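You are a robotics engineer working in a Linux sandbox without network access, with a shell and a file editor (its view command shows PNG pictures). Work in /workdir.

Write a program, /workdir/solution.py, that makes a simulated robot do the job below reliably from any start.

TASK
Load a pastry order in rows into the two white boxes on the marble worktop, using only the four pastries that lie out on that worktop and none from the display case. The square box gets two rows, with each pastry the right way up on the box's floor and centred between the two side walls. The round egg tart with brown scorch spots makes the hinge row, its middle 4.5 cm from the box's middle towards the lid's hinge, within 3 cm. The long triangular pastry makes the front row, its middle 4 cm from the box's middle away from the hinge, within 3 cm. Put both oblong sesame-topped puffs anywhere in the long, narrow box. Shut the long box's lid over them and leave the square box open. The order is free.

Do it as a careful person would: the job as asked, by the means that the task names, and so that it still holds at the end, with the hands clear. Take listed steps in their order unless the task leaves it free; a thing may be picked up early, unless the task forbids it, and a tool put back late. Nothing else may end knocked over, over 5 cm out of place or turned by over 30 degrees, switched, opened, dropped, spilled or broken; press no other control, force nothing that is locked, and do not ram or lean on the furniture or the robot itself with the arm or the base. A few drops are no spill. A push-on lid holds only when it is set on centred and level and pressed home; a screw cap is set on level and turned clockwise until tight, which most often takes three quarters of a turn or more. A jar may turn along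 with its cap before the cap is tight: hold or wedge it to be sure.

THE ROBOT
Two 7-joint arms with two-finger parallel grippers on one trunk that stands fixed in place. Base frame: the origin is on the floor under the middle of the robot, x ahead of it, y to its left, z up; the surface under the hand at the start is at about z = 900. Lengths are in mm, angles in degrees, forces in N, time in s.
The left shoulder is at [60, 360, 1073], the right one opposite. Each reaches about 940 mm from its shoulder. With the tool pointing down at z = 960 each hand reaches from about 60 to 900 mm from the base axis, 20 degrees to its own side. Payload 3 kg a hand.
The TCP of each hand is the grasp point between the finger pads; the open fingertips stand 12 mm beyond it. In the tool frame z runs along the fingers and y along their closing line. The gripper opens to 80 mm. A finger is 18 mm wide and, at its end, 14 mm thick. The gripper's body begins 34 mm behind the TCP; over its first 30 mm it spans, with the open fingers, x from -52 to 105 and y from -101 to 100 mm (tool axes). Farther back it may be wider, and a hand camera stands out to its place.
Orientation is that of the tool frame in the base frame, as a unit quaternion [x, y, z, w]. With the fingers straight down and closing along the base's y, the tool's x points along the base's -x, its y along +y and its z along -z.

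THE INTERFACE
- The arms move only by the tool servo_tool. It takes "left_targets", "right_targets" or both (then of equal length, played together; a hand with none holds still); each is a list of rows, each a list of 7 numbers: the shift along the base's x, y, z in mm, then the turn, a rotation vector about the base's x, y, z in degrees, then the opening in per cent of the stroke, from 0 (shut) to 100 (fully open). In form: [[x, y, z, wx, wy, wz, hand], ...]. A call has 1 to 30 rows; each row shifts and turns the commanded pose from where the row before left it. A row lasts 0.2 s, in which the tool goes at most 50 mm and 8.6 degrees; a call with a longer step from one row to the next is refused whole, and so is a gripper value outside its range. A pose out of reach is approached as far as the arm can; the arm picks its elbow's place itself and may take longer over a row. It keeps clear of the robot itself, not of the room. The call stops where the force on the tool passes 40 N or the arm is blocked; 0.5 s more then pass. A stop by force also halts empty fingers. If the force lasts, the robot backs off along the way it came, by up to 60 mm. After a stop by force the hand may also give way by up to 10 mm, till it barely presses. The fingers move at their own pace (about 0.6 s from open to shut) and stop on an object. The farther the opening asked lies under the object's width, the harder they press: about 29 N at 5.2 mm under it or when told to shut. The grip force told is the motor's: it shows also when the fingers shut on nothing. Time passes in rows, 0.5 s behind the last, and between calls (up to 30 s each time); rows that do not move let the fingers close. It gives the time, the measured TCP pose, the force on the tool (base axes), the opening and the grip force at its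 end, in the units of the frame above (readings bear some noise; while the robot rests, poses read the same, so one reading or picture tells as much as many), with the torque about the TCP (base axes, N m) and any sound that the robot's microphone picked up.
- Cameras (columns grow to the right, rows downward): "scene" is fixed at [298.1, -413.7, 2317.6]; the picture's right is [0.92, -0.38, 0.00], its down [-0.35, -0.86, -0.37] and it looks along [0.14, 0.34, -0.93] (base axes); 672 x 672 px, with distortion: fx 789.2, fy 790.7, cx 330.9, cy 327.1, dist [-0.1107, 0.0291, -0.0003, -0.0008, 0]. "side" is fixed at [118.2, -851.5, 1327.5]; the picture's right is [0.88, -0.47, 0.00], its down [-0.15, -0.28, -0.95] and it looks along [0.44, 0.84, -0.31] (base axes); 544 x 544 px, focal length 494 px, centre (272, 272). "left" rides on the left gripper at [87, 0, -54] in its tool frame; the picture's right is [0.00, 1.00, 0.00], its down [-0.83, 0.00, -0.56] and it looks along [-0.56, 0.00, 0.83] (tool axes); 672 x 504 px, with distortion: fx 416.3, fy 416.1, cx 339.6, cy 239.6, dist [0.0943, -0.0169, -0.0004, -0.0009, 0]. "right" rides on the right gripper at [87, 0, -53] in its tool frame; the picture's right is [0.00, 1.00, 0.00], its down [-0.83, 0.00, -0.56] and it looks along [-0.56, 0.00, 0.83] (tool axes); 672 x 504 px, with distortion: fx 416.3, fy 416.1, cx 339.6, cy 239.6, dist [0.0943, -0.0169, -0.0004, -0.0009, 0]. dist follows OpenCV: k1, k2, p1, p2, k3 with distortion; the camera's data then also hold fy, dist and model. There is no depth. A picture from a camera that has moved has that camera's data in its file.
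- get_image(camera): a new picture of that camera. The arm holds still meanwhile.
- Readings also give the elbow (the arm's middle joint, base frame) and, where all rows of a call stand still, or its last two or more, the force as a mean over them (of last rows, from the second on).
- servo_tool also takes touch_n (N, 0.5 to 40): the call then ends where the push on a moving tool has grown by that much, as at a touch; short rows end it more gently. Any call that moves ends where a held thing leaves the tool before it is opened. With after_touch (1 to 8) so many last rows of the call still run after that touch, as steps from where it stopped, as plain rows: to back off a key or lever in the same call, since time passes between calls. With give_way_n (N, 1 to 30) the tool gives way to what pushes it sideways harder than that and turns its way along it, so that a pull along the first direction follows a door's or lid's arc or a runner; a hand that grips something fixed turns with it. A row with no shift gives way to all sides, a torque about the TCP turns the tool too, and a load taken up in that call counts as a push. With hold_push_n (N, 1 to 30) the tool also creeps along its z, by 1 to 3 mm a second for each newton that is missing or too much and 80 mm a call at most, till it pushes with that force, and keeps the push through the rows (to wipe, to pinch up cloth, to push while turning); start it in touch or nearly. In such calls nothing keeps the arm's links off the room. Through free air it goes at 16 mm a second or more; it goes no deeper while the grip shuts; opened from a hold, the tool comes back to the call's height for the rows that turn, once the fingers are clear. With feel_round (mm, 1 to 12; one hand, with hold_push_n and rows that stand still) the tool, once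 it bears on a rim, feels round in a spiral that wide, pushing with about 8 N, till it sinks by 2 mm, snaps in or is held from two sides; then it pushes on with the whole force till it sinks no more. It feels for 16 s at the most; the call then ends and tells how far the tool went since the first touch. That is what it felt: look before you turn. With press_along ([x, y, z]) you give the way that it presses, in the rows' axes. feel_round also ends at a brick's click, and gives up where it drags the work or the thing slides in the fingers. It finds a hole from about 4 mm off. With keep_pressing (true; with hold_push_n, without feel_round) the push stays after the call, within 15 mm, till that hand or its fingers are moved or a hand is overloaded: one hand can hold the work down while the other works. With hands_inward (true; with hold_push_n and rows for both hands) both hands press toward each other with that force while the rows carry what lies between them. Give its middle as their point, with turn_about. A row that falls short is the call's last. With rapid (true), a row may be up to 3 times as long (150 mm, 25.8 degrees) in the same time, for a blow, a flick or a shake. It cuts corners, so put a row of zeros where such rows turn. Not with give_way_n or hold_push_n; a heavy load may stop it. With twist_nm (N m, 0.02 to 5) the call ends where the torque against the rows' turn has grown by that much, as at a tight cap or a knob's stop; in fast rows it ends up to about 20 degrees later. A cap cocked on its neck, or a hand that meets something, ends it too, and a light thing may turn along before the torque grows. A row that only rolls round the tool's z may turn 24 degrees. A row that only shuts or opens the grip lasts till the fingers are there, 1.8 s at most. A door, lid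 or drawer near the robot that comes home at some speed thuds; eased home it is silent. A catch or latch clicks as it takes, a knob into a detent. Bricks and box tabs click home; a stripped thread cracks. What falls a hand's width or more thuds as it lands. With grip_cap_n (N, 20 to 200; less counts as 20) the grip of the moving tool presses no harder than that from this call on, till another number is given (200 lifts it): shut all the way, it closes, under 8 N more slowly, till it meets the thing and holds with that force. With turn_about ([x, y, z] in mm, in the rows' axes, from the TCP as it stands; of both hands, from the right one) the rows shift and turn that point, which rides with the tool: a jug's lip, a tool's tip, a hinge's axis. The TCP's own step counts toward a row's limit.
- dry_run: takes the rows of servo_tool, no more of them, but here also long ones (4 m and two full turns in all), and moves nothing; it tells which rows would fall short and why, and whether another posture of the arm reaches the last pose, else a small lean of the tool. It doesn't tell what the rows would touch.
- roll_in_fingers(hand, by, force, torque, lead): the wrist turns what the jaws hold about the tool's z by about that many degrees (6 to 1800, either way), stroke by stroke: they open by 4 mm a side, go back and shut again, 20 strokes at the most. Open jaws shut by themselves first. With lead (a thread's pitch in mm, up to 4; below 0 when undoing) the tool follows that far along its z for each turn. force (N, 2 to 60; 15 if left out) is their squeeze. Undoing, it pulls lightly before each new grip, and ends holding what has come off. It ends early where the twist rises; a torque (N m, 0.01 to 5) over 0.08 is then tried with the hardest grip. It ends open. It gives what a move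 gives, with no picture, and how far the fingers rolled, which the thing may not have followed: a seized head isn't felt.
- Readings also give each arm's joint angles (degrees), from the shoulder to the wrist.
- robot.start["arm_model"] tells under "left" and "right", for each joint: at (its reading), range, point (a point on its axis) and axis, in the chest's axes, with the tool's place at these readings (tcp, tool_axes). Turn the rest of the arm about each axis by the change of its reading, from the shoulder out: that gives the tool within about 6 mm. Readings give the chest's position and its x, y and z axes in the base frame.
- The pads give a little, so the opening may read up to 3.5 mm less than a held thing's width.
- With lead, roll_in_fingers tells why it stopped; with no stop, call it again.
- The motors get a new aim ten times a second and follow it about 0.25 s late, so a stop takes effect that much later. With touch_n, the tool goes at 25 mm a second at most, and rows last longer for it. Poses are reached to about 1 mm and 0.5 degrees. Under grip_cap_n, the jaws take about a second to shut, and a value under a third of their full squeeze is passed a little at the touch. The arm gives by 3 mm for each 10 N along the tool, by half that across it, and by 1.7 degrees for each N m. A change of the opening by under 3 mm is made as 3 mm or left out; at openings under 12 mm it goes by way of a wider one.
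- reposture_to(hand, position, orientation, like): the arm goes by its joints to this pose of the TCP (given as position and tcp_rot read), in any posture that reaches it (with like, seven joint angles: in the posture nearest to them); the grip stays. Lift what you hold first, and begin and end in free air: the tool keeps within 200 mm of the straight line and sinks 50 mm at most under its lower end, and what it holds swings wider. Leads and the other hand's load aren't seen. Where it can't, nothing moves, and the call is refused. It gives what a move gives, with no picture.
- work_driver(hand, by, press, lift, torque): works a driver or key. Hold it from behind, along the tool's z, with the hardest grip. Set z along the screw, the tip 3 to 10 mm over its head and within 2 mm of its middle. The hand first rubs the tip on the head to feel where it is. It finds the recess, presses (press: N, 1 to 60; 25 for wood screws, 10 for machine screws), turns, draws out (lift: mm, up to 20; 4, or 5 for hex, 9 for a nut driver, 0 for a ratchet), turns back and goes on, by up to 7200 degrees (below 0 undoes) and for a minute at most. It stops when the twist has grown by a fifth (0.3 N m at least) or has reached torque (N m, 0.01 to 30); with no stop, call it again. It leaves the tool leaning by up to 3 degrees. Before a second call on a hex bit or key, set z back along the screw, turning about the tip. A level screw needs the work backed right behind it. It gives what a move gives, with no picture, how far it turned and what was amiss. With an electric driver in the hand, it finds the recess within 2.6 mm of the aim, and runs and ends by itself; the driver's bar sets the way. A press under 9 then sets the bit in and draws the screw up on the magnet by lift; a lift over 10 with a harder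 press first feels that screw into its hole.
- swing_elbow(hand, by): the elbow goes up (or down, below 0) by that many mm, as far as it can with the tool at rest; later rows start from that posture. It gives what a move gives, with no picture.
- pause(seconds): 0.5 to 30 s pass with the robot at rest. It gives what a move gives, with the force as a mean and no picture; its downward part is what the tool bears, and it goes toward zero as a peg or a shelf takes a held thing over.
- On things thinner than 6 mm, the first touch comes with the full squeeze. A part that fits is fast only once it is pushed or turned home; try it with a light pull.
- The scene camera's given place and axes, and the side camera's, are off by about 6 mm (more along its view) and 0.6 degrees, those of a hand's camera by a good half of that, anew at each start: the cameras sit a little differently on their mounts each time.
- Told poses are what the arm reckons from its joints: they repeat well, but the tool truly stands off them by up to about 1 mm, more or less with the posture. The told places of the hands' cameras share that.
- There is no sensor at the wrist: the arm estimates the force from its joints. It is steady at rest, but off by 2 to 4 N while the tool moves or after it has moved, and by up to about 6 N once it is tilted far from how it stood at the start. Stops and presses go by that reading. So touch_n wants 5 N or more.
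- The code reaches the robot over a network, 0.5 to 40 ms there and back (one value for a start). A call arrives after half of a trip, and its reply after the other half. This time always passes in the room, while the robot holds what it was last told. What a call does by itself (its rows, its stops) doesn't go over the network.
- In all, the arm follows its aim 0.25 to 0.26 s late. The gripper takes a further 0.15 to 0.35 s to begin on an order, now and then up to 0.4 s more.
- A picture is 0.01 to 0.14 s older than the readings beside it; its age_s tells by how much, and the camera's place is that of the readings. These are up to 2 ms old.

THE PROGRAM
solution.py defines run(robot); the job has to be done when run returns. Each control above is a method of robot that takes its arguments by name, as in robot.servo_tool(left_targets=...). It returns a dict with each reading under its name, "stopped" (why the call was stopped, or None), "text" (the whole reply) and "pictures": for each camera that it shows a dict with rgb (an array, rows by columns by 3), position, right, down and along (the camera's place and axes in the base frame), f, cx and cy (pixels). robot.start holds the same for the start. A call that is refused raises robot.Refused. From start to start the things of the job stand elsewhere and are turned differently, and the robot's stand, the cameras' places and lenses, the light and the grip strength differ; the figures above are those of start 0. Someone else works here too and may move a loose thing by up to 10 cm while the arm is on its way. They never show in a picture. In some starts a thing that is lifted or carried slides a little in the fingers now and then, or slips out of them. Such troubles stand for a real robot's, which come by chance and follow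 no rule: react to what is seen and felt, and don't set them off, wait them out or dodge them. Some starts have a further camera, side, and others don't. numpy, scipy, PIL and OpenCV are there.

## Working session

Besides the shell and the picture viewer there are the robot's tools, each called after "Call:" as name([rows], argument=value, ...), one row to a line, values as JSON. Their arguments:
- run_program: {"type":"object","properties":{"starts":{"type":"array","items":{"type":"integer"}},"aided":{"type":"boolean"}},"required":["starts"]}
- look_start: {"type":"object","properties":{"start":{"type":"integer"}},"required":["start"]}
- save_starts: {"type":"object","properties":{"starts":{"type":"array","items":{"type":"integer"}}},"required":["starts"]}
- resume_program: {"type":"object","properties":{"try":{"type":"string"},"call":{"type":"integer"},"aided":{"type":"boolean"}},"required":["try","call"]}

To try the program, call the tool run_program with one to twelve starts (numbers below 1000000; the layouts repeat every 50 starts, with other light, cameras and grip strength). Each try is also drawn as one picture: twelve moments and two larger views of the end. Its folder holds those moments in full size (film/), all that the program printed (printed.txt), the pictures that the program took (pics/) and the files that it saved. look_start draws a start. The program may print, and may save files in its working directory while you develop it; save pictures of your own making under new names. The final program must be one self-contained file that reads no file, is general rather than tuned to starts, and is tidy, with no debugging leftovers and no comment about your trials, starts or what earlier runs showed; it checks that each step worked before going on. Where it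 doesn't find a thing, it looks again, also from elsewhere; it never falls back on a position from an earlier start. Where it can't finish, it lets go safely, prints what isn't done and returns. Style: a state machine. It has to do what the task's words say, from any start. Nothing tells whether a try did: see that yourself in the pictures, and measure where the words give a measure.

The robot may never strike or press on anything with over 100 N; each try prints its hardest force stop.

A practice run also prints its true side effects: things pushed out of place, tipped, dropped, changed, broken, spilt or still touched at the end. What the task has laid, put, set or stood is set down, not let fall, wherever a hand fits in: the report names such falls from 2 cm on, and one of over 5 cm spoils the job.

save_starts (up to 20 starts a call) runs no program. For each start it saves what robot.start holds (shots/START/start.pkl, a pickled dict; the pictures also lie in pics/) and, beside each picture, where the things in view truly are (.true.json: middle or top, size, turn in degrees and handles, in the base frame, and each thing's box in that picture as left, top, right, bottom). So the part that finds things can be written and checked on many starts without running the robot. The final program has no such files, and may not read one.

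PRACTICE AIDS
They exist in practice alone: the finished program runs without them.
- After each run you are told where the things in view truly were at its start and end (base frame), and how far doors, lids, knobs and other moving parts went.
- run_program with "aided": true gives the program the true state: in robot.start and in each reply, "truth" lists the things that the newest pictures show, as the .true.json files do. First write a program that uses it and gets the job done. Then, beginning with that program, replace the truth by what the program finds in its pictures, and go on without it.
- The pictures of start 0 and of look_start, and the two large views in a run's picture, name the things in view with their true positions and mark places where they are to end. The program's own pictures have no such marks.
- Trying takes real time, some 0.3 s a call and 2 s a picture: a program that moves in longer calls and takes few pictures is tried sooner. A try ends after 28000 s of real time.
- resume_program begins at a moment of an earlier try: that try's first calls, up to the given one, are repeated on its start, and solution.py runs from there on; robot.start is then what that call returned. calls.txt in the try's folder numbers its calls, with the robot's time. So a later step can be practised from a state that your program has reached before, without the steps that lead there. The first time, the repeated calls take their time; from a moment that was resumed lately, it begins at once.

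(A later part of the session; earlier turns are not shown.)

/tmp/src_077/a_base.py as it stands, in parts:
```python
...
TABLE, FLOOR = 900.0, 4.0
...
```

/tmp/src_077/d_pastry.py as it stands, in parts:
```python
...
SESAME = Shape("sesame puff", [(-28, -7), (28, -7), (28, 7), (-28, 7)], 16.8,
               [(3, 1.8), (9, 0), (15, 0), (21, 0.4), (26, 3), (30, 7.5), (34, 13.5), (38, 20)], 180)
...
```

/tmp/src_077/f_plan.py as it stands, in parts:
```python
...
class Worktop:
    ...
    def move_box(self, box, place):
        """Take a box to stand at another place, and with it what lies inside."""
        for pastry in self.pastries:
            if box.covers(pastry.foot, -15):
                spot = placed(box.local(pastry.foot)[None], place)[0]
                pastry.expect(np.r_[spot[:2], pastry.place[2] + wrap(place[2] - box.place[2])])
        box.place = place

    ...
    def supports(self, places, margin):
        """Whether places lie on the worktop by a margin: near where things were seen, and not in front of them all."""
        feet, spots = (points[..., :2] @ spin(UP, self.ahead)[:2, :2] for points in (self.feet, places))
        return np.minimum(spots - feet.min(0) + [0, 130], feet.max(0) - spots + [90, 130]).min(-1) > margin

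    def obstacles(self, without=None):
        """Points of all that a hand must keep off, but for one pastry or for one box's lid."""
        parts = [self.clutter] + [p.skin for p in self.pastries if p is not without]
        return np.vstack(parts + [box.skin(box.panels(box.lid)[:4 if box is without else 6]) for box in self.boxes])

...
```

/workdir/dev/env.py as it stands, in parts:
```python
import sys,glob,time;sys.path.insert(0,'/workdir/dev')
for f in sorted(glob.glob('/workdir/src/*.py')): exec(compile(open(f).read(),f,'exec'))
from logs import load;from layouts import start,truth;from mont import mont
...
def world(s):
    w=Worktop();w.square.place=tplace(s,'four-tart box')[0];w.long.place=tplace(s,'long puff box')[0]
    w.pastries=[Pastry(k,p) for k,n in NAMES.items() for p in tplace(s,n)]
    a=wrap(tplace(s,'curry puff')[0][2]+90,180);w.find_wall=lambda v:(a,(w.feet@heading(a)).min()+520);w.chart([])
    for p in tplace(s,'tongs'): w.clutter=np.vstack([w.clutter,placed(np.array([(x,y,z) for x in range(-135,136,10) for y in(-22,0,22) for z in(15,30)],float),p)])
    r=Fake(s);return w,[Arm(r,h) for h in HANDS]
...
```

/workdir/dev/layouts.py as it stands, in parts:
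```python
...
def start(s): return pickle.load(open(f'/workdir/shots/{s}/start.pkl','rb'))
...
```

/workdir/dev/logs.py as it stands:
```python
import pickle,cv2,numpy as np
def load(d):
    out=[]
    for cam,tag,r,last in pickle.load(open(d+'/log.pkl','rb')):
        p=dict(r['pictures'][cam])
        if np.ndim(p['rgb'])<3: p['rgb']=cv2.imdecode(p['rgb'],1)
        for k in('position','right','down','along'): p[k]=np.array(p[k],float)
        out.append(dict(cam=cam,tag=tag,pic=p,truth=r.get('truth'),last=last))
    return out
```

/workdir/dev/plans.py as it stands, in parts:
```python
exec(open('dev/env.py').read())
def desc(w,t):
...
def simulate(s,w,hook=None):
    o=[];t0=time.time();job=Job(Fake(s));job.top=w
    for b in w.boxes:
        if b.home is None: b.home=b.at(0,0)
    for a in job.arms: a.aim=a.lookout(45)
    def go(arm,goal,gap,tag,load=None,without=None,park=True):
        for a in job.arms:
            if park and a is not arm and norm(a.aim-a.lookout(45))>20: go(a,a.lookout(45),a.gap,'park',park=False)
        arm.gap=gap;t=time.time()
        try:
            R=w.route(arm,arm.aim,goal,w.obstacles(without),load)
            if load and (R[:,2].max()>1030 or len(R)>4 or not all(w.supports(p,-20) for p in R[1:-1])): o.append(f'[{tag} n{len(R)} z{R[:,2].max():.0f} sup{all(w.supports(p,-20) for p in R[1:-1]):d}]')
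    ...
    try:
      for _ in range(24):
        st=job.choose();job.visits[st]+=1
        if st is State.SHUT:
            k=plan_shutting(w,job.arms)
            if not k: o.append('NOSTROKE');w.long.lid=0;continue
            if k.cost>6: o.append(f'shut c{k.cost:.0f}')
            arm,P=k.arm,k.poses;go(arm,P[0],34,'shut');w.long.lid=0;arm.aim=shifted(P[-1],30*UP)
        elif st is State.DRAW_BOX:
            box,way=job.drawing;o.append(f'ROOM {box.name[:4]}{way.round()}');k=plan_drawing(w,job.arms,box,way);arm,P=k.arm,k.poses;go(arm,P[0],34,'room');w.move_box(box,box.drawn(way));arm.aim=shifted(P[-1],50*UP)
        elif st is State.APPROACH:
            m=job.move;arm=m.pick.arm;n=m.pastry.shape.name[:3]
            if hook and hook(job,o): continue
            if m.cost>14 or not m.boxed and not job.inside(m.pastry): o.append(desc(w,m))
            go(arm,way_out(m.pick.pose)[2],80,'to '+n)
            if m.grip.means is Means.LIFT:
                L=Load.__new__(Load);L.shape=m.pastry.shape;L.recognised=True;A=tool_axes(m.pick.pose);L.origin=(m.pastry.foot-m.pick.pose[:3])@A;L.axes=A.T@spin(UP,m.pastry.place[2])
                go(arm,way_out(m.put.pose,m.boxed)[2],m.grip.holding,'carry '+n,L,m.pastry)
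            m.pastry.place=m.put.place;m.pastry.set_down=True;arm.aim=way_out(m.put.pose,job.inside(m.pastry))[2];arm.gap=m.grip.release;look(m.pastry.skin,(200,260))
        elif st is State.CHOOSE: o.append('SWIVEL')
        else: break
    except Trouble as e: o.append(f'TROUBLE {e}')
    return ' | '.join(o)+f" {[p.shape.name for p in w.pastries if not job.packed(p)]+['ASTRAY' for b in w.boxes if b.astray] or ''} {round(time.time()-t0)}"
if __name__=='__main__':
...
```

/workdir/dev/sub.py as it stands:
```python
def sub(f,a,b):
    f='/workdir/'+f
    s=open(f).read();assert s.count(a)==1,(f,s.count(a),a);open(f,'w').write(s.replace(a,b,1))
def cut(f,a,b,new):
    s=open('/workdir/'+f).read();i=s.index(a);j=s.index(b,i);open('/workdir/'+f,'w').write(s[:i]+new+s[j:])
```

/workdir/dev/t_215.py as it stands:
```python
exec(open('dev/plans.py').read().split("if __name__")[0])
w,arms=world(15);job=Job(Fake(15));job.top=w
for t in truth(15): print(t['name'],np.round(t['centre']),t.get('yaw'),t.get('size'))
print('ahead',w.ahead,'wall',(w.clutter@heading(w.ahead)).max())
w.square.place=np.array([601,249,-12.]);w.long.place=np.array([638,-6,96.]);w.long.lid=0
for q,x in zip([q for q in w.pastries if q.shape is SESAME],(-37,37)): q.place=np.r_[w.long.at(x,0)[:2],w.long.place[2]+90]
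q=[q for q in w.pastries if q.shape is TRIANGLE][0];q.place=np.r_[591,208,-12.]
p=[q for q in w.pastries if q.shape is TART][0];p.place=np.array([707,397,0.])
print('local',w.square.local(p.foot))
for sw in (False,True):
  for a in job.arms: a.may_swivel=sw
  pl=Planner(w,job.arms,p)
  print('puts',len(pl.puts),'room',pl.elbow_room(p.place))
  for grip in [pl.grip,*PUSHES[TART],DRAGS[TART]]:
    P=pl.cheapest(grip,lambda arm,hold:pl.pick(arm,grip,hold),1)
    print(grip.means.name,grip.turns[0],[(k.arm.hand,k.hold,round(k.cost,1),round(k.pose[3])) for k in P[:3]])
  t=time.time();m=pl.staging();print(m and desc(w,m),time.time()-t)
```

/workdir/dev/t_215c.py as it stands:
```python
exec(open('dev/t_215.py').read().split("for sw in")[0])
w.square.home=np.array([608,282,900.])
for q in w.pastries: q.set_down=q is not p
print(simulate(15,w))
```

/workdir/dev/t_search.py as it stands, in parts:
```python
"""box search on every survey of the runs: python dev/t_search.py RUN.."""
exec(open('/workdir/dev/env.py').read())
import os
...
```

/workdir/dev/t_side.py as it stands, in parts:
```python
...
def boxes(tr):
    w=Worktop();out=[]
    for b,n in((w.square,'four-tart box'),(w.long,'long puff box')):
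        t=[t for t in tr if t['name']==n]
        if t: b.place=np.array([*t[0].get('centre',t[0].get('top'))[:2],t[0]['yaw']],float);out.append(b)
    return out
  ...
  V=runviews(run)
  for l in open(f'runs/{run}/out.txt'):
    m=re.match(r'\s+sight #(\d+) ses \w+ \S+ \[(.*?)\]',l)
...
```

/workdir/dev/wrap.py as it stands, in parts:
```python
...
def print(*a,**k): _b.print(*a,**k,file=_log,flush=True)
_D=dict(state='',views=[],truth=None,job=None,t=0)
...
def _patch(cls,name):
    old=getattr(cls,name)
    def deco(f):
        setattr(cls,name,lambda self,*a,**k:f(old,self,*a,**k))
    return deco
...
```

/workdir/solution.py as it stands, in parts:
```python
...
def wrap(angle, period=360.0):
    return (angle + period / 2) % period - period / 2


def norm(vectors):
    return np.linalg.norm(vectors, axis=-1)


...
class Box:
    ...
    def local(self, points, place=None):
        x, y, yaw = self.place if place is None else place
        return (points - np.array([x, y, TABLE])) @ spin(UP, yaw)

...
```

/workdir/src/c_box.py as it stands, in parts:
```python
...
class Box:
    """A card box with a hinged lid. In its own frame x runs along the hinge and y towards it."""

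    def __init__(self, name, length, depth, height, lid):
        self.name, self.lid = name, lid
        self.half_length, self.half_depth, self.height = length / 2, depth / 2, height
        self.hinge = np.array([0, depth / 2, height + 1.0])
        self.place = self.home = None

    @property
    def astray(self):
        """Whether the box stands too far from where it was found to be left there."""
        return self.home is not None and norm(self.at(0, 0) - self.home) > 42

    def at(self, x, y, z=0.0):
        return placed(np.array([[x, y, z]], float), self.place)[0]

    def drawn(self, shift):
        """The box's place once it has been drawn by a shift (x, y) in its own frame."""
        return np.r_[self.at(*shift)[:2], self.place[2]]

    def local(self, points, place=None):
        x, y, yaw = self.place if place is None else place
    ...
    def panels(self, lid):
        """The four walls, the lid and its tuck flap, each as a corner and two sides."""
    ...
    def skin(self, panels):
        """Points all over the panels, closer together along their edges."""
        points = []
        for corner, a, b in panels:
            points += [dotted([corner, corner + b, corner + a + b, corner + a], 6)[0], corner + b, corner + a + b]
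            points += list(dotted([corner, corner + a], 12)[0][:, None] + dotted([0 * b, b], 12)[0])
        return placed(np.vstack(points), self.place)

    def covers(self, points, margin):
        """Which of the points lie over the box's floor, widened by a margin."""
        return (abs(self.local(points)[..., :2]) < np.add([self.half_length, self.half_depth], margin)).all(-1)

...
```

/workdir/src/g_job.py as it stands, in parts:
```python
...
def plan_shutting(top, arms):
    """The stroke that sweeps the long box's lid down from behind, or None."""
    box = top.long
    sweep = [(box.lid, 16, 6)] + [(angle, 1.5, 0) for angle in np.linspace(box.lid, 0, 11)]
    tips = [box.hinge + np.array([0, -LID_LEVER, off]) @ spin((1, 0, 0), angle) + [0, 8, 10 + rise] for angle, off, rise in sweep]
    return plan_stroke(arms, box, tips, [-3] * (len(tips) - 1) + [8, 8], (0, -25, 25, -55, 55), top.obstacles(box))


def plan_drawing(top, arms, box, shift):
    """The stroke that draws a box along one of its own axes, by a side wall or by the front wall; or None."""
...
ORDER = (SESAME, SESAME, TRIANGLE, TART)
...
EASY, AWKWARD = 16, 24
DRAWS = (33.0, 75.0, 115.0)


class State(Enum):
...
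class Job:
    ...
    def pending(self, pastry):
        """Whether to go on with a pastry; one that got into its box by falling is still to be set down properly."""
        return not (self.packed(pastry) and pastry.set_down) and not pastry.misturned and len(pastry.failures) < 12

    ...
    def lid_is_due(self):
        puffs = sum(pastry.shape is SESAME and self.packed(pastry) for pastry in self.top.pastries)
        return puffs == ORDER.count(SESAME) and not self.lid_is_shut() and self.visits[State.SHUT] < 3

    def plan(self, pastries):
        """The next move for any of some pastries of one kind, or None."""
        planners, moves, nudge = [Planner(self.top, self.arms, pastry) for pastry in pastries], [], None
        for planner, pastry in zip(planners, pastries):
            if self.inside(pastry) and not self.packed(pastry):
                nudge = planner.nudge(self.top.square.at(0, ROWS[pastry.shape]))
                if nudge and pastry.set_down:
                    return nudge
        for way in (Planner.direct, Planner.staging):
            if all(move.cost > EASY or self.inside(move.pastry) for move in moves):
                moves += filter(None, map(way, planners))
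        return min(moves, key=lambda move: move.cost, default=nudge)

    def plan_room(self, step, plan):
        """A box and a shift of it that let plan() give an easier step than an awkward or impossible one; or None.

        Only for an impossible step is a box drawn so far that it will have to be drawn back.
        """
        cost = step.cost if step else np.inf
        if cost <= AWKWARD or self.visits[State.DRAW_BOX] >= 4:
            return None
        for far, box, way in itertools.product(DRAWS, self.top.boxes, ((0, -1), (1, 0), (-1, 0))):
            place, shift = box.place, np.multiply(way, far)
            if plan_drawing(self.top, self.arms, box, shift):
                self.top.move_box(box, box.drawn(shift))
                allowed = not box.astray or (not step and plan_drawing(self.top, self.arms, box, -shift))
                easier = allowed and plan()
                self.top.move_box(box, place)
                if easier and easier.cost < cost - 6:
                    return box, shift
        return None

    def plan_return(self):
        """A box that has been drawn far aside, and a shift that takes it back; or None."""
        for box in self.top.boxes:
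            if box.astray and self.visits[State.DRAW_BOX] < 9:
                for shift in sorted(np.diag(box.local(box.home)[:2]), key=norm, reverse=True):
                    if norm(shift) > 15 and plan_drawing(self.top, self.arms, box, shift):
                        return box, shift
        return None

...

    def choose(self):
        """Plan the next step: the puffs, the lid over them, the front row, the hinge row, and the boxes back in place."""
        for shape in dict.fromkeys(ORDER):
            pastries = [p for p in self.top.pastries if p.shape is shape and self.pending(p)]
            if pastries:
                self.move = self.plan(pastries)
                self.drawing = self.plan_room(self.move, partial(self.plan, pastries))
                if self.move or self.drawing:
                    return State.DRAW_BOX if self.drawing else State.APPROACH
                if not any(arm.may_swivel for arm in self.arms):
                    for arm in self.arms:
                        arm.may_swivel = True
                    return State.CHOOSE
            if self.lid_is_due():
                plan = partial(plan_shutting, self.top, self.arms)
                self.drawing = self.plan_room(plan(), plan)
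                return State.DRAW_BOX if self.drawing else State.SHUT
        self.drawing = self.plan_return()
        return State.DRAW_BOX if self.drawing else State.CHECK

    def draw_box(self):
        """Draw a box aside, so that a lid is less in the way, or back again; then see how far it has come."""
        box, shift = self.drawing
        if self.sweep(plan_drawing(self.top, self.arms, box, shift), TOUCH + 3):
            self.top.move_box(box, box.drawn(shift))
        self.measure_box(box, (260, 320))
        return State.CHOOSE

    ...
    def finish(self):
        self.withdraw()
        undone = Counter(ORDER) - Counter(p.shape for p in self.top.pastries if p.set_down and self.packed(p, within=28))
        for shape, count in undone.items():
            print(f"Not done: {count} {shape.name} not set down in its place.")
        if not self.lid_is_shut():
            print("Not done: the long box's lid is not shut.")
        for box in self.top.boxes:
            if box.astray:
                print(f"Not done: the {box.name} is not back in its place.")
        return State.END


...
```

```bash
sleep 575; cat /tmp/synth_c.txt | tail -1; tail -n +9 /tmp/moved_a.txt | sed 's/\[carry[^]]*\] *|* *//g'; cat /tmp/moved_b.txt | sed 's/\[carry[^]]*\] *|* *//g'
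```

```text
265 (37) ROOM squa[  0. -75.] | ses l-18/-10 c19(11,5) | ROOM squa[ 0. 75.]  100
8 8 MOVED tri sq[105. 137.] lo[-28. 394.] | ROOM squa[  0. -33.] | tri DRAG70 l-25 c15(16,30)  122
9 9 ses r-13/5 c15(8,5) | MOVED tri sq[ 57. 157.] lo[-110.  545.] | tri DRAG130 l-33 c18(13,26)  91
10 10 MOVED tri sq[-119.  258.] lo[513. -35.] | 71
11 11 MOVED ses sq[ 453. -103.] lo[  53. -143.]  35
12 12 MOVED ses sq[-344.  202.] lo[-179.  143.] | 39
13 13 MOVED tri sq[ 103. -152.] lo[-476.   72.]  44
14 14 MOVED egg sq[ 22. 196.] lo[374. 376.] | egg LIFT130 l42 c13 | 71
50 0 ses DRAG100 r0 c15(28,30) | MOVED egg sq[-180.   -9.] lo[-580.  -50.]  68
51 1 MOVED tri sq[172. 282.] lo[660.  23.]  83
52 2 ROOM squa[-115.    0.] | MOVED egg sq[  41. -140.] lo[ 366. -235.] | ROOM squa[115.   0.]  96
53 3 MOVED ses sq[ 406. -129.] lo[ 29. 170.] | 46
54 4 ses LIFT70 r0 c11 | MOVED tri sq[-37. 166.] lo[ 174. -384.] | tri DRAG220 l-25 c19(26,30)  91
55 5 MOVED egg sq[ 223. -157.] lo[-203. -386.]  38
56 6 MOVED tri sq[-166. -117.] lo[-410.  544.]  30
57 7 MOVED ses sq[424.  23.] lo[  41. -148.] | ses PUSH25 r0 c9  43
```

```bash
cd /workdir; export OMP_NUM_THREADS=1 OPENBLAS_NUM_THREADS=1; cat > /tmp/t2.py <<'E'
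exec(open('dev/plans.py').read().split("if __name__")[0])
w,arms=world(2);print(w.square.place,w.long.place,[p.place for p in w.pastries])
for q,x in zip([q for q in w.pastries if q.shape is SESAME],(-37,37)): q.place=np.r_[w.long.at(x,0)[:2],w.long.place[2]+90]
k=plan_shutting(w,arms);print('shut',k and k.cost)
for box in w.boxes:
  for way in ((0,-1),(1,0),(-1,0)):
    shift=np.multiply(way,33.);around, skin, goal = w.obstacles(box), box.skin(box.panels(box.lid)), box.drawn(shift)
    outside = KDTree(around[~box.covers(around, 1) | (around[:, 2] > TABLE + box.hinge[2])])
    print(box.name,way,np.array([outside.query(skin + step)[0].min() for step in np.linspace(0, goal - box.place, 6)]),bool(plan_drawing(w,arms,box,shift)),w.supports(goal,60))
E
python /tmp/t2.py; sed 's#/workdir/src#/tmp/src_077#' dev/env.py > /tmp/env_old.py; sed "s#dev/env.py#/tmp/env_old.py#; s/State.DRAW_BOX/State.MAKE_ROOM/; s/job.drawing;/job.drawings[-1];/; s/way.round()/way/; s/if b.home is None: //; s/if b.astray/if 0/" dev/plans.py > /tmp/plans_old.py; python /tmp/plans_old.py 2
```

```text
[ 664.  340. -176.] [707.  51. 120.] [array([489., 169., 143.]), array([ 554., -131.,  -52.]), array([644., 502.,  82.]), array([479., 437., -88.])]
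shut 1.6701303134613785
square box (0, -1) [37.39 30.88 24.4  18.02 11.75  6.14] False True
square box (1, 0) [37.39 37.53 37.45 37.1  31.37 26.04] True True
square box (-1, 0) [37.39 37.59 37.37 37.55 37.4  37.55] True True
long box (0, -1) [82.9  80.32 77.65 75.12 72.49 70.02] True True
long box (1, 0) [82.9  77.66 72.29 67.01 61.47 56.04] False True
long box (-1, 0) [ 82.9   88.32  93.87  99.19 104.4  109.75] False True
2 [carry ses n4 z1100 sup1] | SWIVEL | ROOM squa(0, -1) | [carry ses n6 z1100 sup1]  222
```

```bash
cd /workdir; pkill -f t_moved.py; cat > /tmp/e3.py <<'E'
import sys;sys.path.insert(0,'/workdir/dev')
from sub import *
cut('src/g_job.py','    def plan_room(','    def plan_return(','''    def plan_room(self, step, plan, far):
        """A box and a shift of it that let plan() give an easier step than an awkward or impossible one; or None."""
        cost = step.cost if step else np.inf
        for box, shift in itertools.product(self.top.boxes, far * np.array([(0, -1), (1, 0), (-1, 0)])):
            if cost > AWKWARD and self.visits[State.DRAW_BOX] < 4 and plan_drawing(self.top, self.arms, box, shift):
                place = box.place
                self.top.move_box(box, box.drawn(shift))
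                allowed = not box.astray or (far > DRAWS[0] and plan_drawing(self.top, self.arms, box, -shift))
                step = allowed and plan()
                self.top.move_box(box, place)
                if step and step.cost < cost - 6:
                    return box, shift
        return None

''')
sub('src/g_job.py','''    def plan(self, pastries):''','''    def tasks(self):
        """A planning function for each thing still to do: the puffs, the lid over them, the front row, the hinge row."""
        for shape in dict.fromkeys(ORDER):
            if pastries := [p for p in self.top.pastries if p.shape is shape and self.pending(p)]:
                yield partial(self.plan, pastries)
            if shape is SESAME and self.lid_is_due():
                yield partial(plan_shutting, self.top, self.arms)

    def plan(self, pastries):''')
cut('src/g_job.py','    def choose(self):','    def draw_box(self):','''    def choose(self):
        """Plan the next step. Only when nothing else can be done is a box drawn so far that it must be drawn back."""
        self.move = None
        for far, plan in itertools.product(DRAWS, self.tasks()):
            step = plan()
            self.drawing = self.plan_room(step, plan, far)
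            if self.drawing:
                return State.DRAW_BOX
            if isinstance(step, Stroke):
                return State.SHUT
            if step:
                self.move = step
                return State.APPROACH
            if not any(arm.may_swivel for arm in self.arms):
                for arm in self.arms:
                    arm.may_swivel = True
                return State.CHOOSE
        self.drawing = self.plan_return()
        return State.DRAW_BOX if self.drawing else State.CHECK

''')
E
python /tmp/e3.py; export OMP_NUM_THREADS=1 OPENBLAS_NUM_THREADS=1; (python dev/t_215c.py | tail -1; python dev/plans.py 2 8 45 49) > /tmp/a.txt 2>&1 & python dev/synth.py 136 209 265 > /tmp/synth_c.txt 2>&1 & sleep 570; cat /tmp/a.txt /tmp/synth_c.txt
```

```text
SWIVEL | ROOM squa[-75.   0.] | [carry egg n5 z1019 sup1] | ROOM squa[75.  0.]  134
2 [carry ses n4 z1100 sup1] | SWIVEL | ROOM squa[  0. -33.] | [carry ses n6 z1100 sup1]  157
8 tri DRAG100 l-13 c15(22,30) | [carry tri n5 z1006 sup1]  38
45 ses LIFT25 r0 c12 | shut c7  38
49 shut c7  28
136 (49) ROOM squa[33.  0.] | [carry ses n5 z1100 sup1] | SWIVEL | ROOM squa[75.  0.] | [carry ses n5 z1012 sup1] | ROOM squa[-108.    0.]  148
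209 (35) ses r-13/-5 c18(20,2) | SWIVEL | ROOM squa[  0. -75.] | ses r-9/-5 c21(20,4) | ROOM squa[ 0. 75.]  161
```

```bash
cd /workdir; sleep 100; cat /tmp/synth_c.txt | tail -1; pkill -f synth.py; cat > dev/force2.py <<'E'

@_patch(Job,'choose')
def _(old,self):
    rng=_D.setdefault('rng',np.random.default_rng(int(abs(self.robot.start['left_position'][0]*10))))
    due=_D.setdefault('due',[0,1])
    if due and (due[0]==0 or self.visits[State.SET_DOWN]):
        box=self.top.boxes[due.pop(0)];ways=[np.array(w)*f for f in((115.,75.) if rng.random()<.6 else(75.,)) for w in rng.permutation([(0,-1),(1,0),(-1,0)])]
        for shift in ways:
            k=plan_drawing(self.top,self.arms,box,shift);place=box.place
            self.top.move_box(box,box.drawn(shift));b=plan_drawing(self.top,self.arms,box,-shift);self.top.move_box(box,place)
            if k and b: self.drawing=(box,shift);return State.DRAW_BOX
    return old(self)
E
cat >> dev/wrap.py <<'E'
@_patch(Job,'draw_box')
def _(old,self):
    box,shift=self.drawing;a=box.place.copy();k=plan_drawing(self.top,self.arms,box,shift);r=old(self)
    print('  DRAWN',box.name,shift,k.arm.hand,k.poses[1][3:],'got',box.local(box.at(0,0),a)[:2],'turn',round(wrap(box.place[2]-a[2]),1),'from home',round(norm(box.at(0,0)-box.home)) if box.home is not None else '');return r
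E
sed -i 's/MAKE_ROOM/DRAW_BOX/' dev/rep.py; dev/mk ''; cat dev/force2.py >> solution.py; grep -n "def plan_return" -A12 src/g_job.py
```

```text
265 (37) SWIVEL | ROOM squa[  0. -75.] | ses l-18/-10 c19(11,5) | ROOM squa[ 0. 75.]  345
undefined {'tocsr', 'trouble', 'col'} unused set() long []
built
288:    def plan_return(self):
289-        """A box that has been drawn far aside, and a shift that takes it back; or None."""
290-        for box in self.top.boxes:
291-            if box.astray and self.visits[State.DRAW_BOX] < 9:
292-                for shift in sorted(np.diag(box.local(box.home)[:2]), key=norm, reverse=True):
293-                    if norm(shift) > 15 and plan_drawing(self.top, self.arms, box, shift):
294-                        return box, shift
295-        return None
296-
297-    # ------------------------------------------------------------ states
298-
299-    def survey(self):
300-        """Look over the whole worktop from high up with both hands' cameras."""
```

Call:
run_program(starts=[0,3,5,6,11,13,17,20,22,27], aided=true)

```text
start 0: the program ran to its end; ended at 1101 s after 772 calls; force stops 0; side effects: none; picture: runs/078_start0/film.png
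truly, at the start (base frame, mm): portuguese egg tart middle [656.0, 321.0, 915.0], turned -117.0 degrees; four-tart box top [636.0, 88.0, 901.0], turned -86.0 degrees; curry puff middle [471.0, 408.0, 918.0], turned -86.0 degrees; sesame pork puff middle [664.0, -48.0, 919.0], turned -162.0 degrees; long puff box top [705.0, -308.0, 901.0], turned -86.0 degrees; sesame pork puff middle [474.0, -285.0, 919.0], turned -87.0 degrees; long puff box lid middle [762.0, -304.0, 1008.0], turned to 98.0 degrees (shut 0.0, open 115.0); four-tart box lid middle [767.0, 97.0, 1038.0], turned to 115.0 degrees (shut 0.0, open 115.0); four-tart box middle [636.0, 88.0, 925.0], turned -86.0 degrees; long puff box middle [705.0, -308.0, 926.0], turned -86.0 degrees
truly, at the end (base frame, mm): portuguese egg tart middle [686.0, 91.0, 919.0], turned -53.0 degrees; four-tart box top [634.0, 88.0, 901.0], turned -86.0 degrees; curry puff middle [604.0, 81.0, 922.0], turned -82.0 degrees; sesame pork puff middle [707.0, -270.0, 923.0], turned -174.0 degrees; sesame pork puff middle [715.0, -346.0, 923.0], turned -175.0 degrees; long puff box lid middle [704.0, -307.0, 952.0], turned to 0.0 degrees (shut 0.0, open 115.0)
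truly, parts that move: long puff box lid turns from 0 (shut) to 115 (open) degrees: 98 at the start, -0 to 98.7 on the way, 0 at the end; four-tart box lid turns from 0 (shut) to 115 (open) degrees: 115 at the start, 115 to 115 on the way, 115 at the end

start 3: the program ran to its end; ended at 744 s after 559 calls; force stops 0; side effects: none; picture: runs/078_start3/film.png
truly, at the start (base frame, mm): portuguese egg tart middle [711.0, 570.0, 915.0], turned -173.0 degrees; four-tart box top [691.0, 407.0, 901.0], turned -90.0 degrees; curry puff middle [538.0, 551.0, 918.0], turned -89.0 degrees; sesame pork puff middle [469.0, 2.0, 919.0], turned 56.0 degrees; sesame pork puff middle [610.0, -232.0, 919.0], turned -5.0 degrees; long puff box lid middle [660.0, -61.0, 1008.0], turned to 98.0 degrees (shut 0.0, open 115.0); long puff box middle [715.0, -79.0, 926.0], turned 72.0 degrees; tongs middle [694.0, -376.0, 915.0], turned 1.0 degrees; four-tart box middle [691.0, 407.0, 925.0], turned -90.0 degrees
truly, at the end (base frame, mm): portuguese egg tart middle [710.0, 403.0, 919.0], turned -148.0 degrees; four-tart box top [669.0, 404.0, 901.0], turned -84.0 degrees; curry puff middle [634.0, 394.0, 922.0], turned -77.0 degrees; sesame pork puff middle [727.0, -44.0, 923.0], turned 162.0 degrees; sesame pork puff middle [704.0, -114.0, 923.0], turned 160.0 degrees; long puff box lid middle [720.0, -81.0, 952.0], turned to -0.0 degrees (shut 0.0, open 115.0)
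truly, parts that move: long puff box lid turns from 0 (shut) to 115 (open) degrees: 98 at the start, -0 to 98 on the way, -0 at the end; four-tart box lid turns from 0 (shut) to 115 (open) degrees: 115 at the start, 115 to 115 on the way, 115 at the end

start 5: the program ran to its end; ended at 774 s after 582 calls; force stops 0; side effects: puff box was pushed out of place; picture: runs/078_start5/film.png
truly, at the start (base frame, mm): portuguese egg tart middle [740.0, 377.0, 915.0], turned -92.0 degrees; four-tart box top [598.0, 235.0, 901.0], turned 76.0 degrees; curry puff middle [593.0, 563.0, 918.0], turned -97.0 degrees; sesame pork puff middle [523.0, -211.0, 919.0], turned 124.0 degrees; long puff box top [629.0, 14.0, 901.0], turned -176.0 degrees; sesame pork puff middle [634.0, -249.0, 919.0], turned -47.0 degrees; long puff box lid middle [633.0, -43.0, 1008.0], turned to 98.0 degrees (shut 0.0, open 115.0); four-tart box lid middle [471.0, 266.0, 1038.0], turned to 115.0 degrees (shut 0.0, open 115.0); four-tart box middle [598.0, 235.0, 925.0], turned 76.0 degrees; long puff box middle [629.0, 14.0, 926.0], turned -176.0 degrees; tongs middle [541.0, -348.0, 915.0], turned -7.0 degrees
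truly, at the end (base frame, mm): portuguese egg tart middle [552.0, 246.0, 919.0], turned 170.0 degrees; four-tart box top [598.0, 235.0, 901.0], turned 76.0 degrees; curry puff middle [634.0, 226.0, 922.0], turned -104.0 degrees; sesame pork puff middle [662.0, 15.0, 923.0], turned 94.0 degrees; sesame pork puff middle [742.0, 23.0, 923.0], turned -88.0 degrees; long puff box lid middle [704.0, 25.0, 952.0], turned to -0.0 degrees (shut 0.0, open 115.0)
truly, parts that move: long puff box lid turns from 0 (shut) to 115 (open) degrees: 98 at the start, -0 to 98.1 on the way, -0 at the end; four-tart box lid turns from 0 (shut) to 115 (open) degrees: 115 at the start, 115 to 115 on the way, 115 at the end

start 6: the program ran to its end; ended at 678 s after 517 calls; force stops 0; side effects: puff box was pushed out of place; picture: runs/078_start6/film.png
truly, at the start (base frame, mm): portuguese egg tart middle [648.0, 611.0, 915.0], turned 147.0 degrees; four-tart box top [611.0, 399.0, 901.0], turned -87.0 degrees; curry puff middle [533.0, 590.0, 918.0], turned -87.0 degrees; sesame pork puff middle [532.0, 207.0, 919.0], turned -104.0 degrees; long puff box top [685.0, -93.0, 901.0], turned -20.0 degrees; sesame pork puff middle [552.0, -344.0, 919.0], turned -105.0 degrees; long puff box lid middle [705.0, -39.0, 1008.0], turned to 98.0 degrees (shut 0.0, open 115.0); four-tart box lid middle [741.0, 406.0, 1038.0], turned to 115.0 degrees (shut 0.0, open 115.0); long puff box middle [685.0, -93.0, 926.0], turned -20.0 degrees; tongs middle [649.0, -246.0, 915.0], turned 3.0 degrees; four-tart box middle [611.0, 399.0, 925.0], turned -87.0 degrees
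truly, at the end (base frame, mm): portuguese egg tart middle [655.0, 401.0, 919.0], turned 99.0 degrees; four-tart box top [611.0, 399.0, 901.0], turned -87.0 degrees; curry puff middle [574.0, 394.0, 922.0], turned -84.0 degrees; sesame pork puff middle [581.0, -52.0, 923.0], turned -110.0 degrees; sesame pork puff middle [649.0, -79.0, 923.0], turned -113.0 degrees; long puff box lid middle [613.0, -72.0, 952.0], turned to -0.0 degrees (shut 0.0, open 115.0)
truly, parts that move: long puff box lid turns from 0 (shut) to 115 (open) degrees: 98 at the start, -0 to 98 on the way, -0 at the end; four-tart box lid turns from 0 (shut) to 115 (open) degrees: 115 at the start, 115 to 115 on the way, 115 at the end

start 11: the program ran to its end; ended at 750 s after 555 calls; force stops 0; side effects: puff box was pushed out of place; picture: runs/078_start11/film.png
truly, at the start (base frame, mm): portuguese egg tart middle [657.0, 243.0, 915.0], turned 12.0 degrees; four-tart box top [568.0, 18.0, 901.0], turned -97.0 degrees; curry puff middle [465.0, 323.0, 918.0], turned -97.0 degrees; sesame pork puff middle [410.0, -244.0, 919.0], turned 119.0 degrees; long puff box top [559.0, -384.0, 901.0], turned -97.0 degrees; sesame pork puff middle [352.0, -399.0, 919.0], turned 176.0 degrees; long puff box lid middle [616.0, -391.0, 1008.0], turned to 98.0 degrees (shut 0.0, open 115.0); four-tart box lid middle [698.0, 2.0, 1038.0], turned to 115.0 degrees (shut 0.0, open 115.0); four-tart box middle [568.0, 18.0, 925.0], turned -97.0 degrees; long puff box middle [559.0, -384.0, 926.0], turned -97.0 degrees; tongs middle [487.0, -603.0, 915.0], turned -7.0 degrees
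truly, at the end (base frame, mm): portuguese egg tart middle [595.0, 19.0, 919.0], turned 98.0 degrees; four-tart box top [554.0, 22.0, 901.0], turned -101.0 degrees; curry puff middle [519.0, 28.0, 922.0], turned -100.0 degrees; sesame pork puff middle [566.0, -313.0, 923.0], turned -7.0 degrees; long puff box top [571.0, -270.0, 901.0], turned -97.0 degrees; sesame pork puff middle [574.0, -232.0, 923.0], turned -8.0 degrees; long puff box lid middle [566.0, -269.0, 952.0], turned to -0.0 degrees (shut 0.0, open 115.0)
truly, parts that move: long puff box lid turns from 0 (shut) to 115 (open) degrees: 98 at the start, -0 to 98.3 on the way, -0 at the end; four-tart box lid turns from 0 (shut) to 115 (open) degrees: 115 at the start, 115 to 115 on the way, 115 at the end

start 13: the program ran to its end; ended at 835 s after 617 calls; force stops 0; side effects: none; picture: runs/078_start13/film.png
truly, at the start (base frame, mm): portuguese egg tart middle [598.0, 542.0, 915.0], turned 179.0 degrees; four-tart box top [594.0, 278.0, 901.0], turned -165.0 degrees; curry puff middle [417.0, 493.0, 918.0], turned -88.0 degrees; sesame pork puff middle [455.0, 71.0, 919.0], turned 97.0 degrees; long puff box top [699.0, -17.0, 901.0], turned -51.0 degrees; sesame pork puff middle [450.0, -50.0, 919.0], turned 107.0 degrees; long puff box lid middle [744.0, 19.0, 1008.0], turned to 98.0 degrees (shut 0.0, open 115.0); four-tart box lid middle [627.0, 151.0, 1038.0], turned to 115.0 degrees (shut 0.0, open 115.0); four-tart box middle [594.0, 278.0, 925.0], turned -165.0 degrees; tongs middle [614.0, -262.0, 915.0], turned 2.0 degrees; long puff box middle [699.0, -17.0, 926.0], turned -51.0 degrees
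truly, at the end (base frame, mm): portuguese egg tart middle [597.0, 261.0, 919.0], turned 111.0 degrees; four-tart box top [586.0, 302.0, 901.0], turned -159.0 degrees; curry puff middle [569.0, 338.0, 922.0], turned 24.0 degrees; sesame pork puff middle [677.0, 15.0, 923.0], turned 40.0 degrees; sesame pork puff middle [727.0, -41.0, 923.0], turned 46.0 degrees; long puff box lid middle [698.0, -17.0, 952.0], turned to -0.0 degrees (shut 0.0, open 115.0)
truly, parts that move: long puff box lid turns from 0 (shut) to 115 (open) degrees: 98 at the start, -0 to 98.3 on the way, -0 at the end; four-tart box lid turns from 0 (shut) to 115 (open) degrees: 115 at the start, 115 to 115 on the way, 115 at the end

start 17: the program ran to its end; ended at 845 s after 620 calls; force stops 0; side effects: none; picture: runs/078_start17/film.png
truly, at the start (base frame, mm): portuguese egg tart middle [535.0, 397.0, 915.0], turned -133.0 degrees; four-tart box top [649.0, 194.0, 901.0], turned 91.0 degrees; curry puff middle [355.0, 534.0, 918.0], turned -83.0 degrees; sesame pork puff middle [506.0, -107.0, 919.0], turned -114.0 degrees; long puff box top [742.0, -157.0, 901.0], turned -83.0 degrees; sesame pork puff middle [452.0, -394.0, 919.0], turned -64.0 degrees; long puff box lid middle [799.0, -150.0, 1008.0], turned to 98.0 degrees (shut 0.0, open 115.0); four-tart box lid middle [519.0, 191.0, 1038.0], turned to 115.0 degrees (shut 0.0, open 115.0); long puff box middle [742.0, -157.0, 926.0], turned -83.0 degrees; four-tart box middle [649.0, 194.0, 925.0], turned 91.0 degrees; tongs middle [724.0, -386.0, 915.0], turned 7.0 degrees
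truly, at the end (base frame, mm): portuguese egg tart middle [631.0, 190.0, 919.0], turned 94.0 degrees; four-tart box top [671.0, 194.0, 901.0], turned 86.0 degrees; curry puff middle [707.0, 186.0, 922.0], turned -97.0 degrees; sesame pork puff middle [751.0, -195.0, 923.0], turned -173.0 degrees; sesame pork puff middle [743.0, -119.0, 923.0], turned -173.0 degrees; long puff box lid middle [739.0, -160.0, 952.0], turned to -0.0 degrees (shut 0.0, open 115.0)
truly, parts that move: long puff box lid turns from 0 (shut) to 115 (open) degrees: 98 at the start, -0 to 98.8 on the way, -0 at the end; four-tart box lid turns from 0 (shut) to 115 (open) degrees: 115 at the start, 115 to 115 on the way, 115 at the end

start 20: the program ran to its end; ended at 886 s after 640 calls; force stops 0; side effects: puff box was pushed out of place; picture: runs/078_start20/film.png
truly, at the start (base frame, mm): portuguese egg tart middle [579.0, 453.0, 915.0], turned 98.0 degrees; four-tart box top [573.0, 179.0, 901.0], turned 91.0 degrees; curry puff middle [420.0, 431.0, 918.0], turned -95.0 degrees; sesame pork puff middle [422.0, -26.0, 919.0], turned -153.0 degrees; long puff box top [621.0, -87.0, 901.0], turned -45.0 degrees; sesame pork puff middle [376.0, -229.0, 919.0], turned -2.0 degrees; long puff box lid middle [662.0, -47.0, 1008.0], turned to 98.0 degrees (shut 0.0, open 115.0); four-tart box lid middle [442.0, 177.0, 1038.0], turned to 115.0 degrees (shut 0.0, open 115.0); four-tart box middle [573.0, 179.0, 925.0], turned 91.0 degrees; long puff box middle [621.0, -87.0, 926.0], turned -45.0 degrees; tongs middle [525.0, -363.0, 915.0], turned -5.0 degrees
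truly, at the end (base frame, mm): portuguese egg tart middle [556.0, 182.0, 919.0], turned 3.0 degrees; four-tart box top [594.0, 180.0, 901.0], turned 97.0 degrees; curry puff middle [626.0, 190.0, 922.0], turned 104.0 degrees; sesame pork puff middle [735.0, -196.0, 923.0], turned -134.0 degrees; sesame pork puff middle [680.0, -143.0, 923.0], turned -136.0 degrees; long puff box lid middle [701.0, -172.0, 952.0], turned to -0.0 degrees (shut 0.0, open 115.0)
truly, parts that move: long puff box lid turns from 0 (shut) to 115 (open) degrees: 98 at the start, -0 to 98 on the way, -0 at the end; four-tart box lid turns from 0 (shut) to 115 (open) degrees: 115 at the start, 115 to 115 on the way, 115 at the end

start 22: the program ran to its end; ended at 918 s after 694 calls; force stops 0; side effects: none; picture: runs/078_start22/film.png
truly, at the start (base frame, mm): portuguese egg tart middle [618.0, 450.0, 915.0], turned 24.0 degrees; four-tart box top [560.0, 87.0, 901.0], turned 13.0 degrees; curry puff middle [417.0, 488.0, 918.0], turned -86.0 degrees; sesame pork puff middle [508.0, -115.0, 919.0], turned 29.0 degrees; long puff box top [620.0, -288.0, 901.0], turned -86.0 degrees; sesame pork puff middle [471.0, -216.0, 919.0], turned 12.0 degrees; long puff box lid middle [677.0, -283.0, 1008.0], turned to 98.0 degrees (shut 0.0, open 115.0); four-tart box lid middle [530.0, 215.0, 1038.0], turned to 115.0 degrees (shut 0.0, open 115.0); long puff box middle [620.0, -288.0, 926.0], turned -86.0 degrees; four-tart box middle [560.0, 87.0, 925.0], turned 13.0 degrees; tongs middle [591.0, -516.0, 915.0], turned 4.0 degrees
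truly, at the end (base frame, mm): portuguese egg tart middle [559.0, 103.0, 919.0], turned -104.0 degrees; four-tart box top [566.0, 67.0, 901.0], turned 18.0 degrees; curry puff middle [581.0, 29.0, 922.0], turned -160.0 degrees; sesame pork puff middle [622.0, -252.0, 923.0], turned -175.0 degrees; sesame pork puff middle [626.0, -324.0, 923.0], turned 7.0 degrees; long puff box lid middle [618.0, -288.0, 952.0], turned to 0.0 degrees (shut 0.0, open 115.0)
truly, parts that move: long puff box lid turns from 0 (shut) to 115 (open) degrees: 98 at the start, -0 to 98.2 on the way, 0 at the end; four-tart box lid turns from 0 (shut) to 115 (open) degrees: 115 at the start, 115 to 115 on the way, 115 at the end

start 27: the program ran to its end; ended at 878 s after 633 calls; force stops 0; side effects: puff box was pushed out of place; picture: runs/078_start27/film.png
truly, at the start (base frame, mm): portuguese egg tart middle [619.0, 319.0, 915.0], turned -61.0 degrees; four-tart box top [593.0, 154.0, 901.0], turned -88.0 degrees; curry puff middle [449.0, 537.0, 918.0], turned -88.0 degrees; sesame pork puff middle [567.0, -7.0, 919.0], turned -4.0 degrees; long puff box top [651.0, -189.0, 901.0], turned -36.0 degrees; sesame pork puff middle [472.0, -107.0, 919.0], turned -123.0 degrees; long puff box lid middle [685.0, -143.0, 1008.0], turned to 98.0 degrees (shut 0.0, open 115.0); four-tart box lid middle [724.0, 160.0, 1038.0], turned to 115.0 degrees (shut 0.0, open 115.0); long puff box middle [651.0, -189.0, 926.0], turned -36.0 degrees; four-tart box middle [593.0, 154.0, 925.0], turned -88.0 degrees; tongs middle [614.0, -471.0, 915.0], turned 2.0 degrees
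truly, at the end (base frame, mm): portuguese egg tart middle [641.0, 156.0, 919.0], turned 36.0 degrees; four-tart box top [593.0, 154.0, 901.0], turned -88.0 degrees; curry puff middle [558.0, 148.0, 922.0], turned -85.0 degrees; sesame pork puff middle [680.0, -212.0, 923.0], turned 56.0 degrees; sesame pork puff middle [749.0, -259.0, 923.0], turned -135.0 degrees; long puff box lid middle [708.0, -237.0, 952.0], turned to 0.2 degrees (shut 0.0, open 115.0)
truly, parts that move: long puff box lid turns from 0 (shut) to 115 (open) degrees: 98 at the start, 0.2 to 98 on the way, 0.2 at the end; four-tart box lid turns from 0 (shut) to 115 (open) degrees: 115 at the start, 115 to 115 on the way, 115 at the end
```

```bash
cd /workdir; grep -H "DRAWN\|Not done\|Trace\|STOP" runs/078_*/out.txt | grep -v "left the tool" | sed 's#runs/078_##; s#/out.txt##' | cut -c1-170
cat > /tmp/e4.py <<'E'
import sys;sys.path.insert(0,'/workdir/dev')
from sub import *
cut('src/c_box.py','''    @property
    def astray''','''    def at(self''','''    @property
    def strayed(self):
        """How far the box stands from where it was found."""
        return 0.0 if self.home is None else norm(self.at(0, 0) - self.home)

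''')
sub('src/g_job.py','DRAWS = (33.0, 75.0, 115.0)\n','DRAWS, NEAR_HOME = (33.0, 75.0, 115.0), 40.0\n')
sub('src/g_job.py','''                allowed = not box.astray or (far > DRAWS[0] and plan_drawing(self.top, self.arms, box, -shift))
''','''                allowed = box.strayed < NEAR_HOME or (far > DRAWS[0] and box is self.top.square and self.plan_return())
''')
cut('src/g_job.py','    def plan_return(','    # ------------------------------------------------------------ states','''    def plan_return(self):
        """The square box and a shift that takes it back towards where it was found, if that is needed; or None."""
        box = self.top.square
        if box.strayed >= NEAR_HOME and self.visits[State.DRAW_BOX] < 9:
            for shift in sorted(np.diag(box.local(box.home)[:2]), key=norm, reverse=True):
                if norm(shift) > 15 and plan_drawing(self.top, self.arms, box, shift):
                    return box, shift
        return None

''')
sub('src/g_job.py','            if box.astray:','            if box.strayed > NEAR_HOME + 8:')
sub('src/g_job.py','''Only when nothing else can be done is a box drawn so far that it must be drawn back."""''','''Only when nothing else can be done is the square box drawn far aside, and back at the end."""''')
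E
python /tmp/e4.py
```

```text
start0:  DRAWN square box [   0. -115.] left [4.3 0.  0. ] got [   0.9 -116.3] turn 0.1 from home 116
start0:  DRAWN long box [  0. -75.] right [  4.2 -15.    0. ] got [  0.5 -74.9] turn 0.3 from home 77
start0:  DRAWN square box [  0.  114.4] left [4.4 0.  0. ] got [  1.4 113.1] turn 0.0 from home 1
start0:  DRAWN long box [ 0.  76.8] right [4.8 0.  0. ] got [-0.7 71.4] turn 0.3 from home 5
start11:  DRAWN square box [-75.   0.] left [-7.2  0.   0. ] got [-77.3  -7.6] turn -4.2 from home 78
start11:  DRAWN long box [-115.    0.] right [ -6.8 -15.    0. ] got [-115.    -0.4] turn -0.0 from home 115
start11:  DRAWN square box [76.1  0. ] left [-11.3   0.    0. ] got [75.5 -0.5] turn 0.1 from home 15
start11:Not done: the long box is not back in its place.
start13:  DRAWN square box [115.   0.] left [-75.7   0.    0. ] got [116.9  -8.8] turn 7.0 from home 117
start13:  DRAWN long box [   0. -115.] right [38.6  0.   0. ] got [   0.1 -115.6] turn 0.4 from home 116
start13:  DRAWN square box [-114.8    0. ] left [-68.7   0.    0. ] got [-116.4   -2.3] turn -0.2 from home 24
start13:  DRAWN long box [  0. 117.] right [39.7  0.   0. ] got [  0.6 121.1] turn -0.1 from home 4
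start17:  DRAWN square box [-115.    0.] left [ 1.4 15.   0. ] got [-117.8   -8.5] turn -5.9 from home 118
start17:  DRAWN long box [  0. -75.] right [  7.1 -15.    0. ] got [  1.2 -74.5] turn -0.1 from home 73
start17:  DRAWN square box [116.7   0. ] left [-4.7 15.   0. ] got [119.6  -1.8] turn 0.5 from home 23
start17:  DRAWN long box [ 0.  73.1] right [7. 0. 0.] got [ 4.  71.1] turn 179.9 from home 6
start20:  DRAWN square box [115.   0.] left [ 1. 15.  0.] got [117.   -8.4] turn 5.3 from home 117
start20:  DRAWN long box [115.   0.] right [ 45.4 -15.    0. ] got [116.    1.9] turn 0.1 from home 116
start20:  DRAWN square box [-116.    0.] left [ 6.4 15.   0. ] got [-117.6   -3.4] turn 0.0 from home 21
start20:Not done: the long box is not back in its place.
start22:  DRAWN square box [115.   0.] left [-76.8  15.    0. ] got [117.6  -6.2] turn 6.0 from home 118
start22:  DRAWN long box [  0. -75.] right [4.3 0.  0. ] got [  0.8 -75. ] turn 0.4 from home 76
start22:  DRAWN square box [-116.6    0. ] right [109.2   0.    0. ] got [-117.4    4. ] turn -0.6 from home 18
start22:  DRAWN long box [ 0.  75.9] right [4.2 0.  0. ] got [-1.1 77.8] turn -0.1 from home 2
start27:  DRAWN square box [  0. -75.] left [  2.2 -15.    0. ] got [  1.7 -74.9] turn 0.2 from home 75
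start27:  DRAWN long box [75.  0.] right [ 54.1 -30.    0. ] got [75.3  0.6] turn 0.1 from home 74
start27:  DRAWN square box [ 0. 77.] left [2.3 0.  0. ] got [ 1.7 77.2] turn 0.2 from home 1
start27:Not done: the long box is not back in its place.
start3:  DRAWN square box [115.   0.] left [-0.4  0.   0. ] got [118.7  -8.1] turn 6.2 from home 119
start3:  DRAWN square box [-117.2    0. ] left [5.8 0.  0. ] got [-116.9   -2.1] turn 0.4 from home 24
start5:  DRAWN square box [  0. -75.] left [-14.   0.   0.] got [  0.3 -76.4] turn 0.3 from home 76
start5:  DRAWN long box [-75.   0.] left [-85.9 -15.    0. ] got [-75.   0.] turn -0.0 from home 75
start5:  DRAWN square box [ 0.  76.4] left [-13.9   0.    0. ] got [ 0.2 76. ] turn -0.1 from home 1
start5:Not done: the long box is not back in its place.
start6:  DRAWN long box [-75.   0.] right [ 69.9 -15.    0. ] got [-75.7   0.7] turn -0.5 from home 76
start6:Not done: the long box is not back in its place.
```

```bash
cd /workdir; dev/mk final; export OMP_NUM_THREADS=1 OPENBLAS_NUM_THREADS=1
(python dev/t_215c.py | tail -1; python dev/t_moved.py 58 100) > /tmp/moved_b.txt 2>&1 &
python dev/t_moved.py 15 50 > /tmp/moved_a.txt 2>&1 &
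wait; echo done
```

```text
undefined {'col', 'tocsr', 'trouble'} unused set() long []
built
done
```

```bash
cat /tmp/moved_a.txt /tmp/moved_b.txt | cut -c1-200 | tail -30
```

```text
Traceback (most recent call last):
  File "/workdir/dev/t_moved.py", line 18, in <module>
    for n in range(int(sys.argv[1]),int(sys.argv[2])) if len(sys.argv)==3 else map(int,sys.argv[1:]): print(n,*trial(n),flush=True)
                                                                                                               ~~~~~^^^
  File "/workdir/dev/t_moved.py", line 16, in trial
    return s,simulate(s,w,hook)
             ~~~~~~~~^^^^^^^^^^
  File "<string>", line 46, in simulate
AttributeError: 'Box' object has no attribute 'astray'
Traceback (most recent call last):
  File "/workdir/dev/t_215c.py", line 4, in <module>
    print(simulate(15,w))
          ~~~~~~~~^^^^^^
  File "<string>", line 46, in simulate
AttributeError: 'Box' object has no attribute 'astray'
local [ 72.91 166.8    0.  ]
Traceback (most recent call last):
  File "/workdir/dev/t_moved.py", line 18, in <module>
    for n in range(int(sys.argv[1]),int(sys.argv[2])) if len(sys.argv)==3 else map(int,sys.argv[1:]): print(n,*trial(n),flush=True)
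                                                                                                               ~~~~~^^^
  File "/workdir/dev/t_moved.py", line 16, in trial
    return s,simulate(s,w,hook)
             ~~~~~~~~^^^^^^^^^^
  File "<string>", line 46, in simulate
AttributeError: 'Box' object has no attribute 'astray'
```

```bash
cd /workdir; sed -i 's/if b.astray/if b.strayed>45/' dev/plans.py; export OMP_NUM_THREADS=1 OPENBLAS_NUM_THREADS=1
(python dev/t_215c.py | tail -1; python dev/t_moved.py 58 100) > /tmp/moved_b.txt 2>&1 &
python dev/t_moved.py 15 50 > /tmp/moved_a.txt 2>&1 &
wait; echo done
```

```text
Still running in the background as job /tmp/bash_jobs.1000/11f3332a88d6 (pid 14875).
```

```bash
sleep 570; cat /tmp/moved_a.txt /tmp/moved_b.txt | wc -l;  cat /tmp/moved_a.txt /tmp/moved_b.txt | grep "ROOM\|\['\|NOWAY\|TROUBLE\|SWIV" | sed 's/\[carry[^]]*\] *|* *//g' | cut -c1-220
```

```text
52
15 15 ses l-25 c14(8,5) | ROOM squa[  0. -33.] | MOVED egg sq[-67. 201.] lo[469.  11.] | egg LIFT70 l42 c12  156
41 41 MOVED tri sq[-112.  125.] lo[-347. -148.] | ROOM squa[  0. -33.] | tri l-18 c15(11,4) | 63
SWIVEL | ROOM squa[-75.   0.] | ROOM squa[75.  0.]  135
65 15 MOVED ses sq[  94. -414.] lo[-133.   38.] | ses DRAG100 r-13 c17(10,30) | ROOM squa[  0. -33.] | egg LIFT130 l42 c14 | 196
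```

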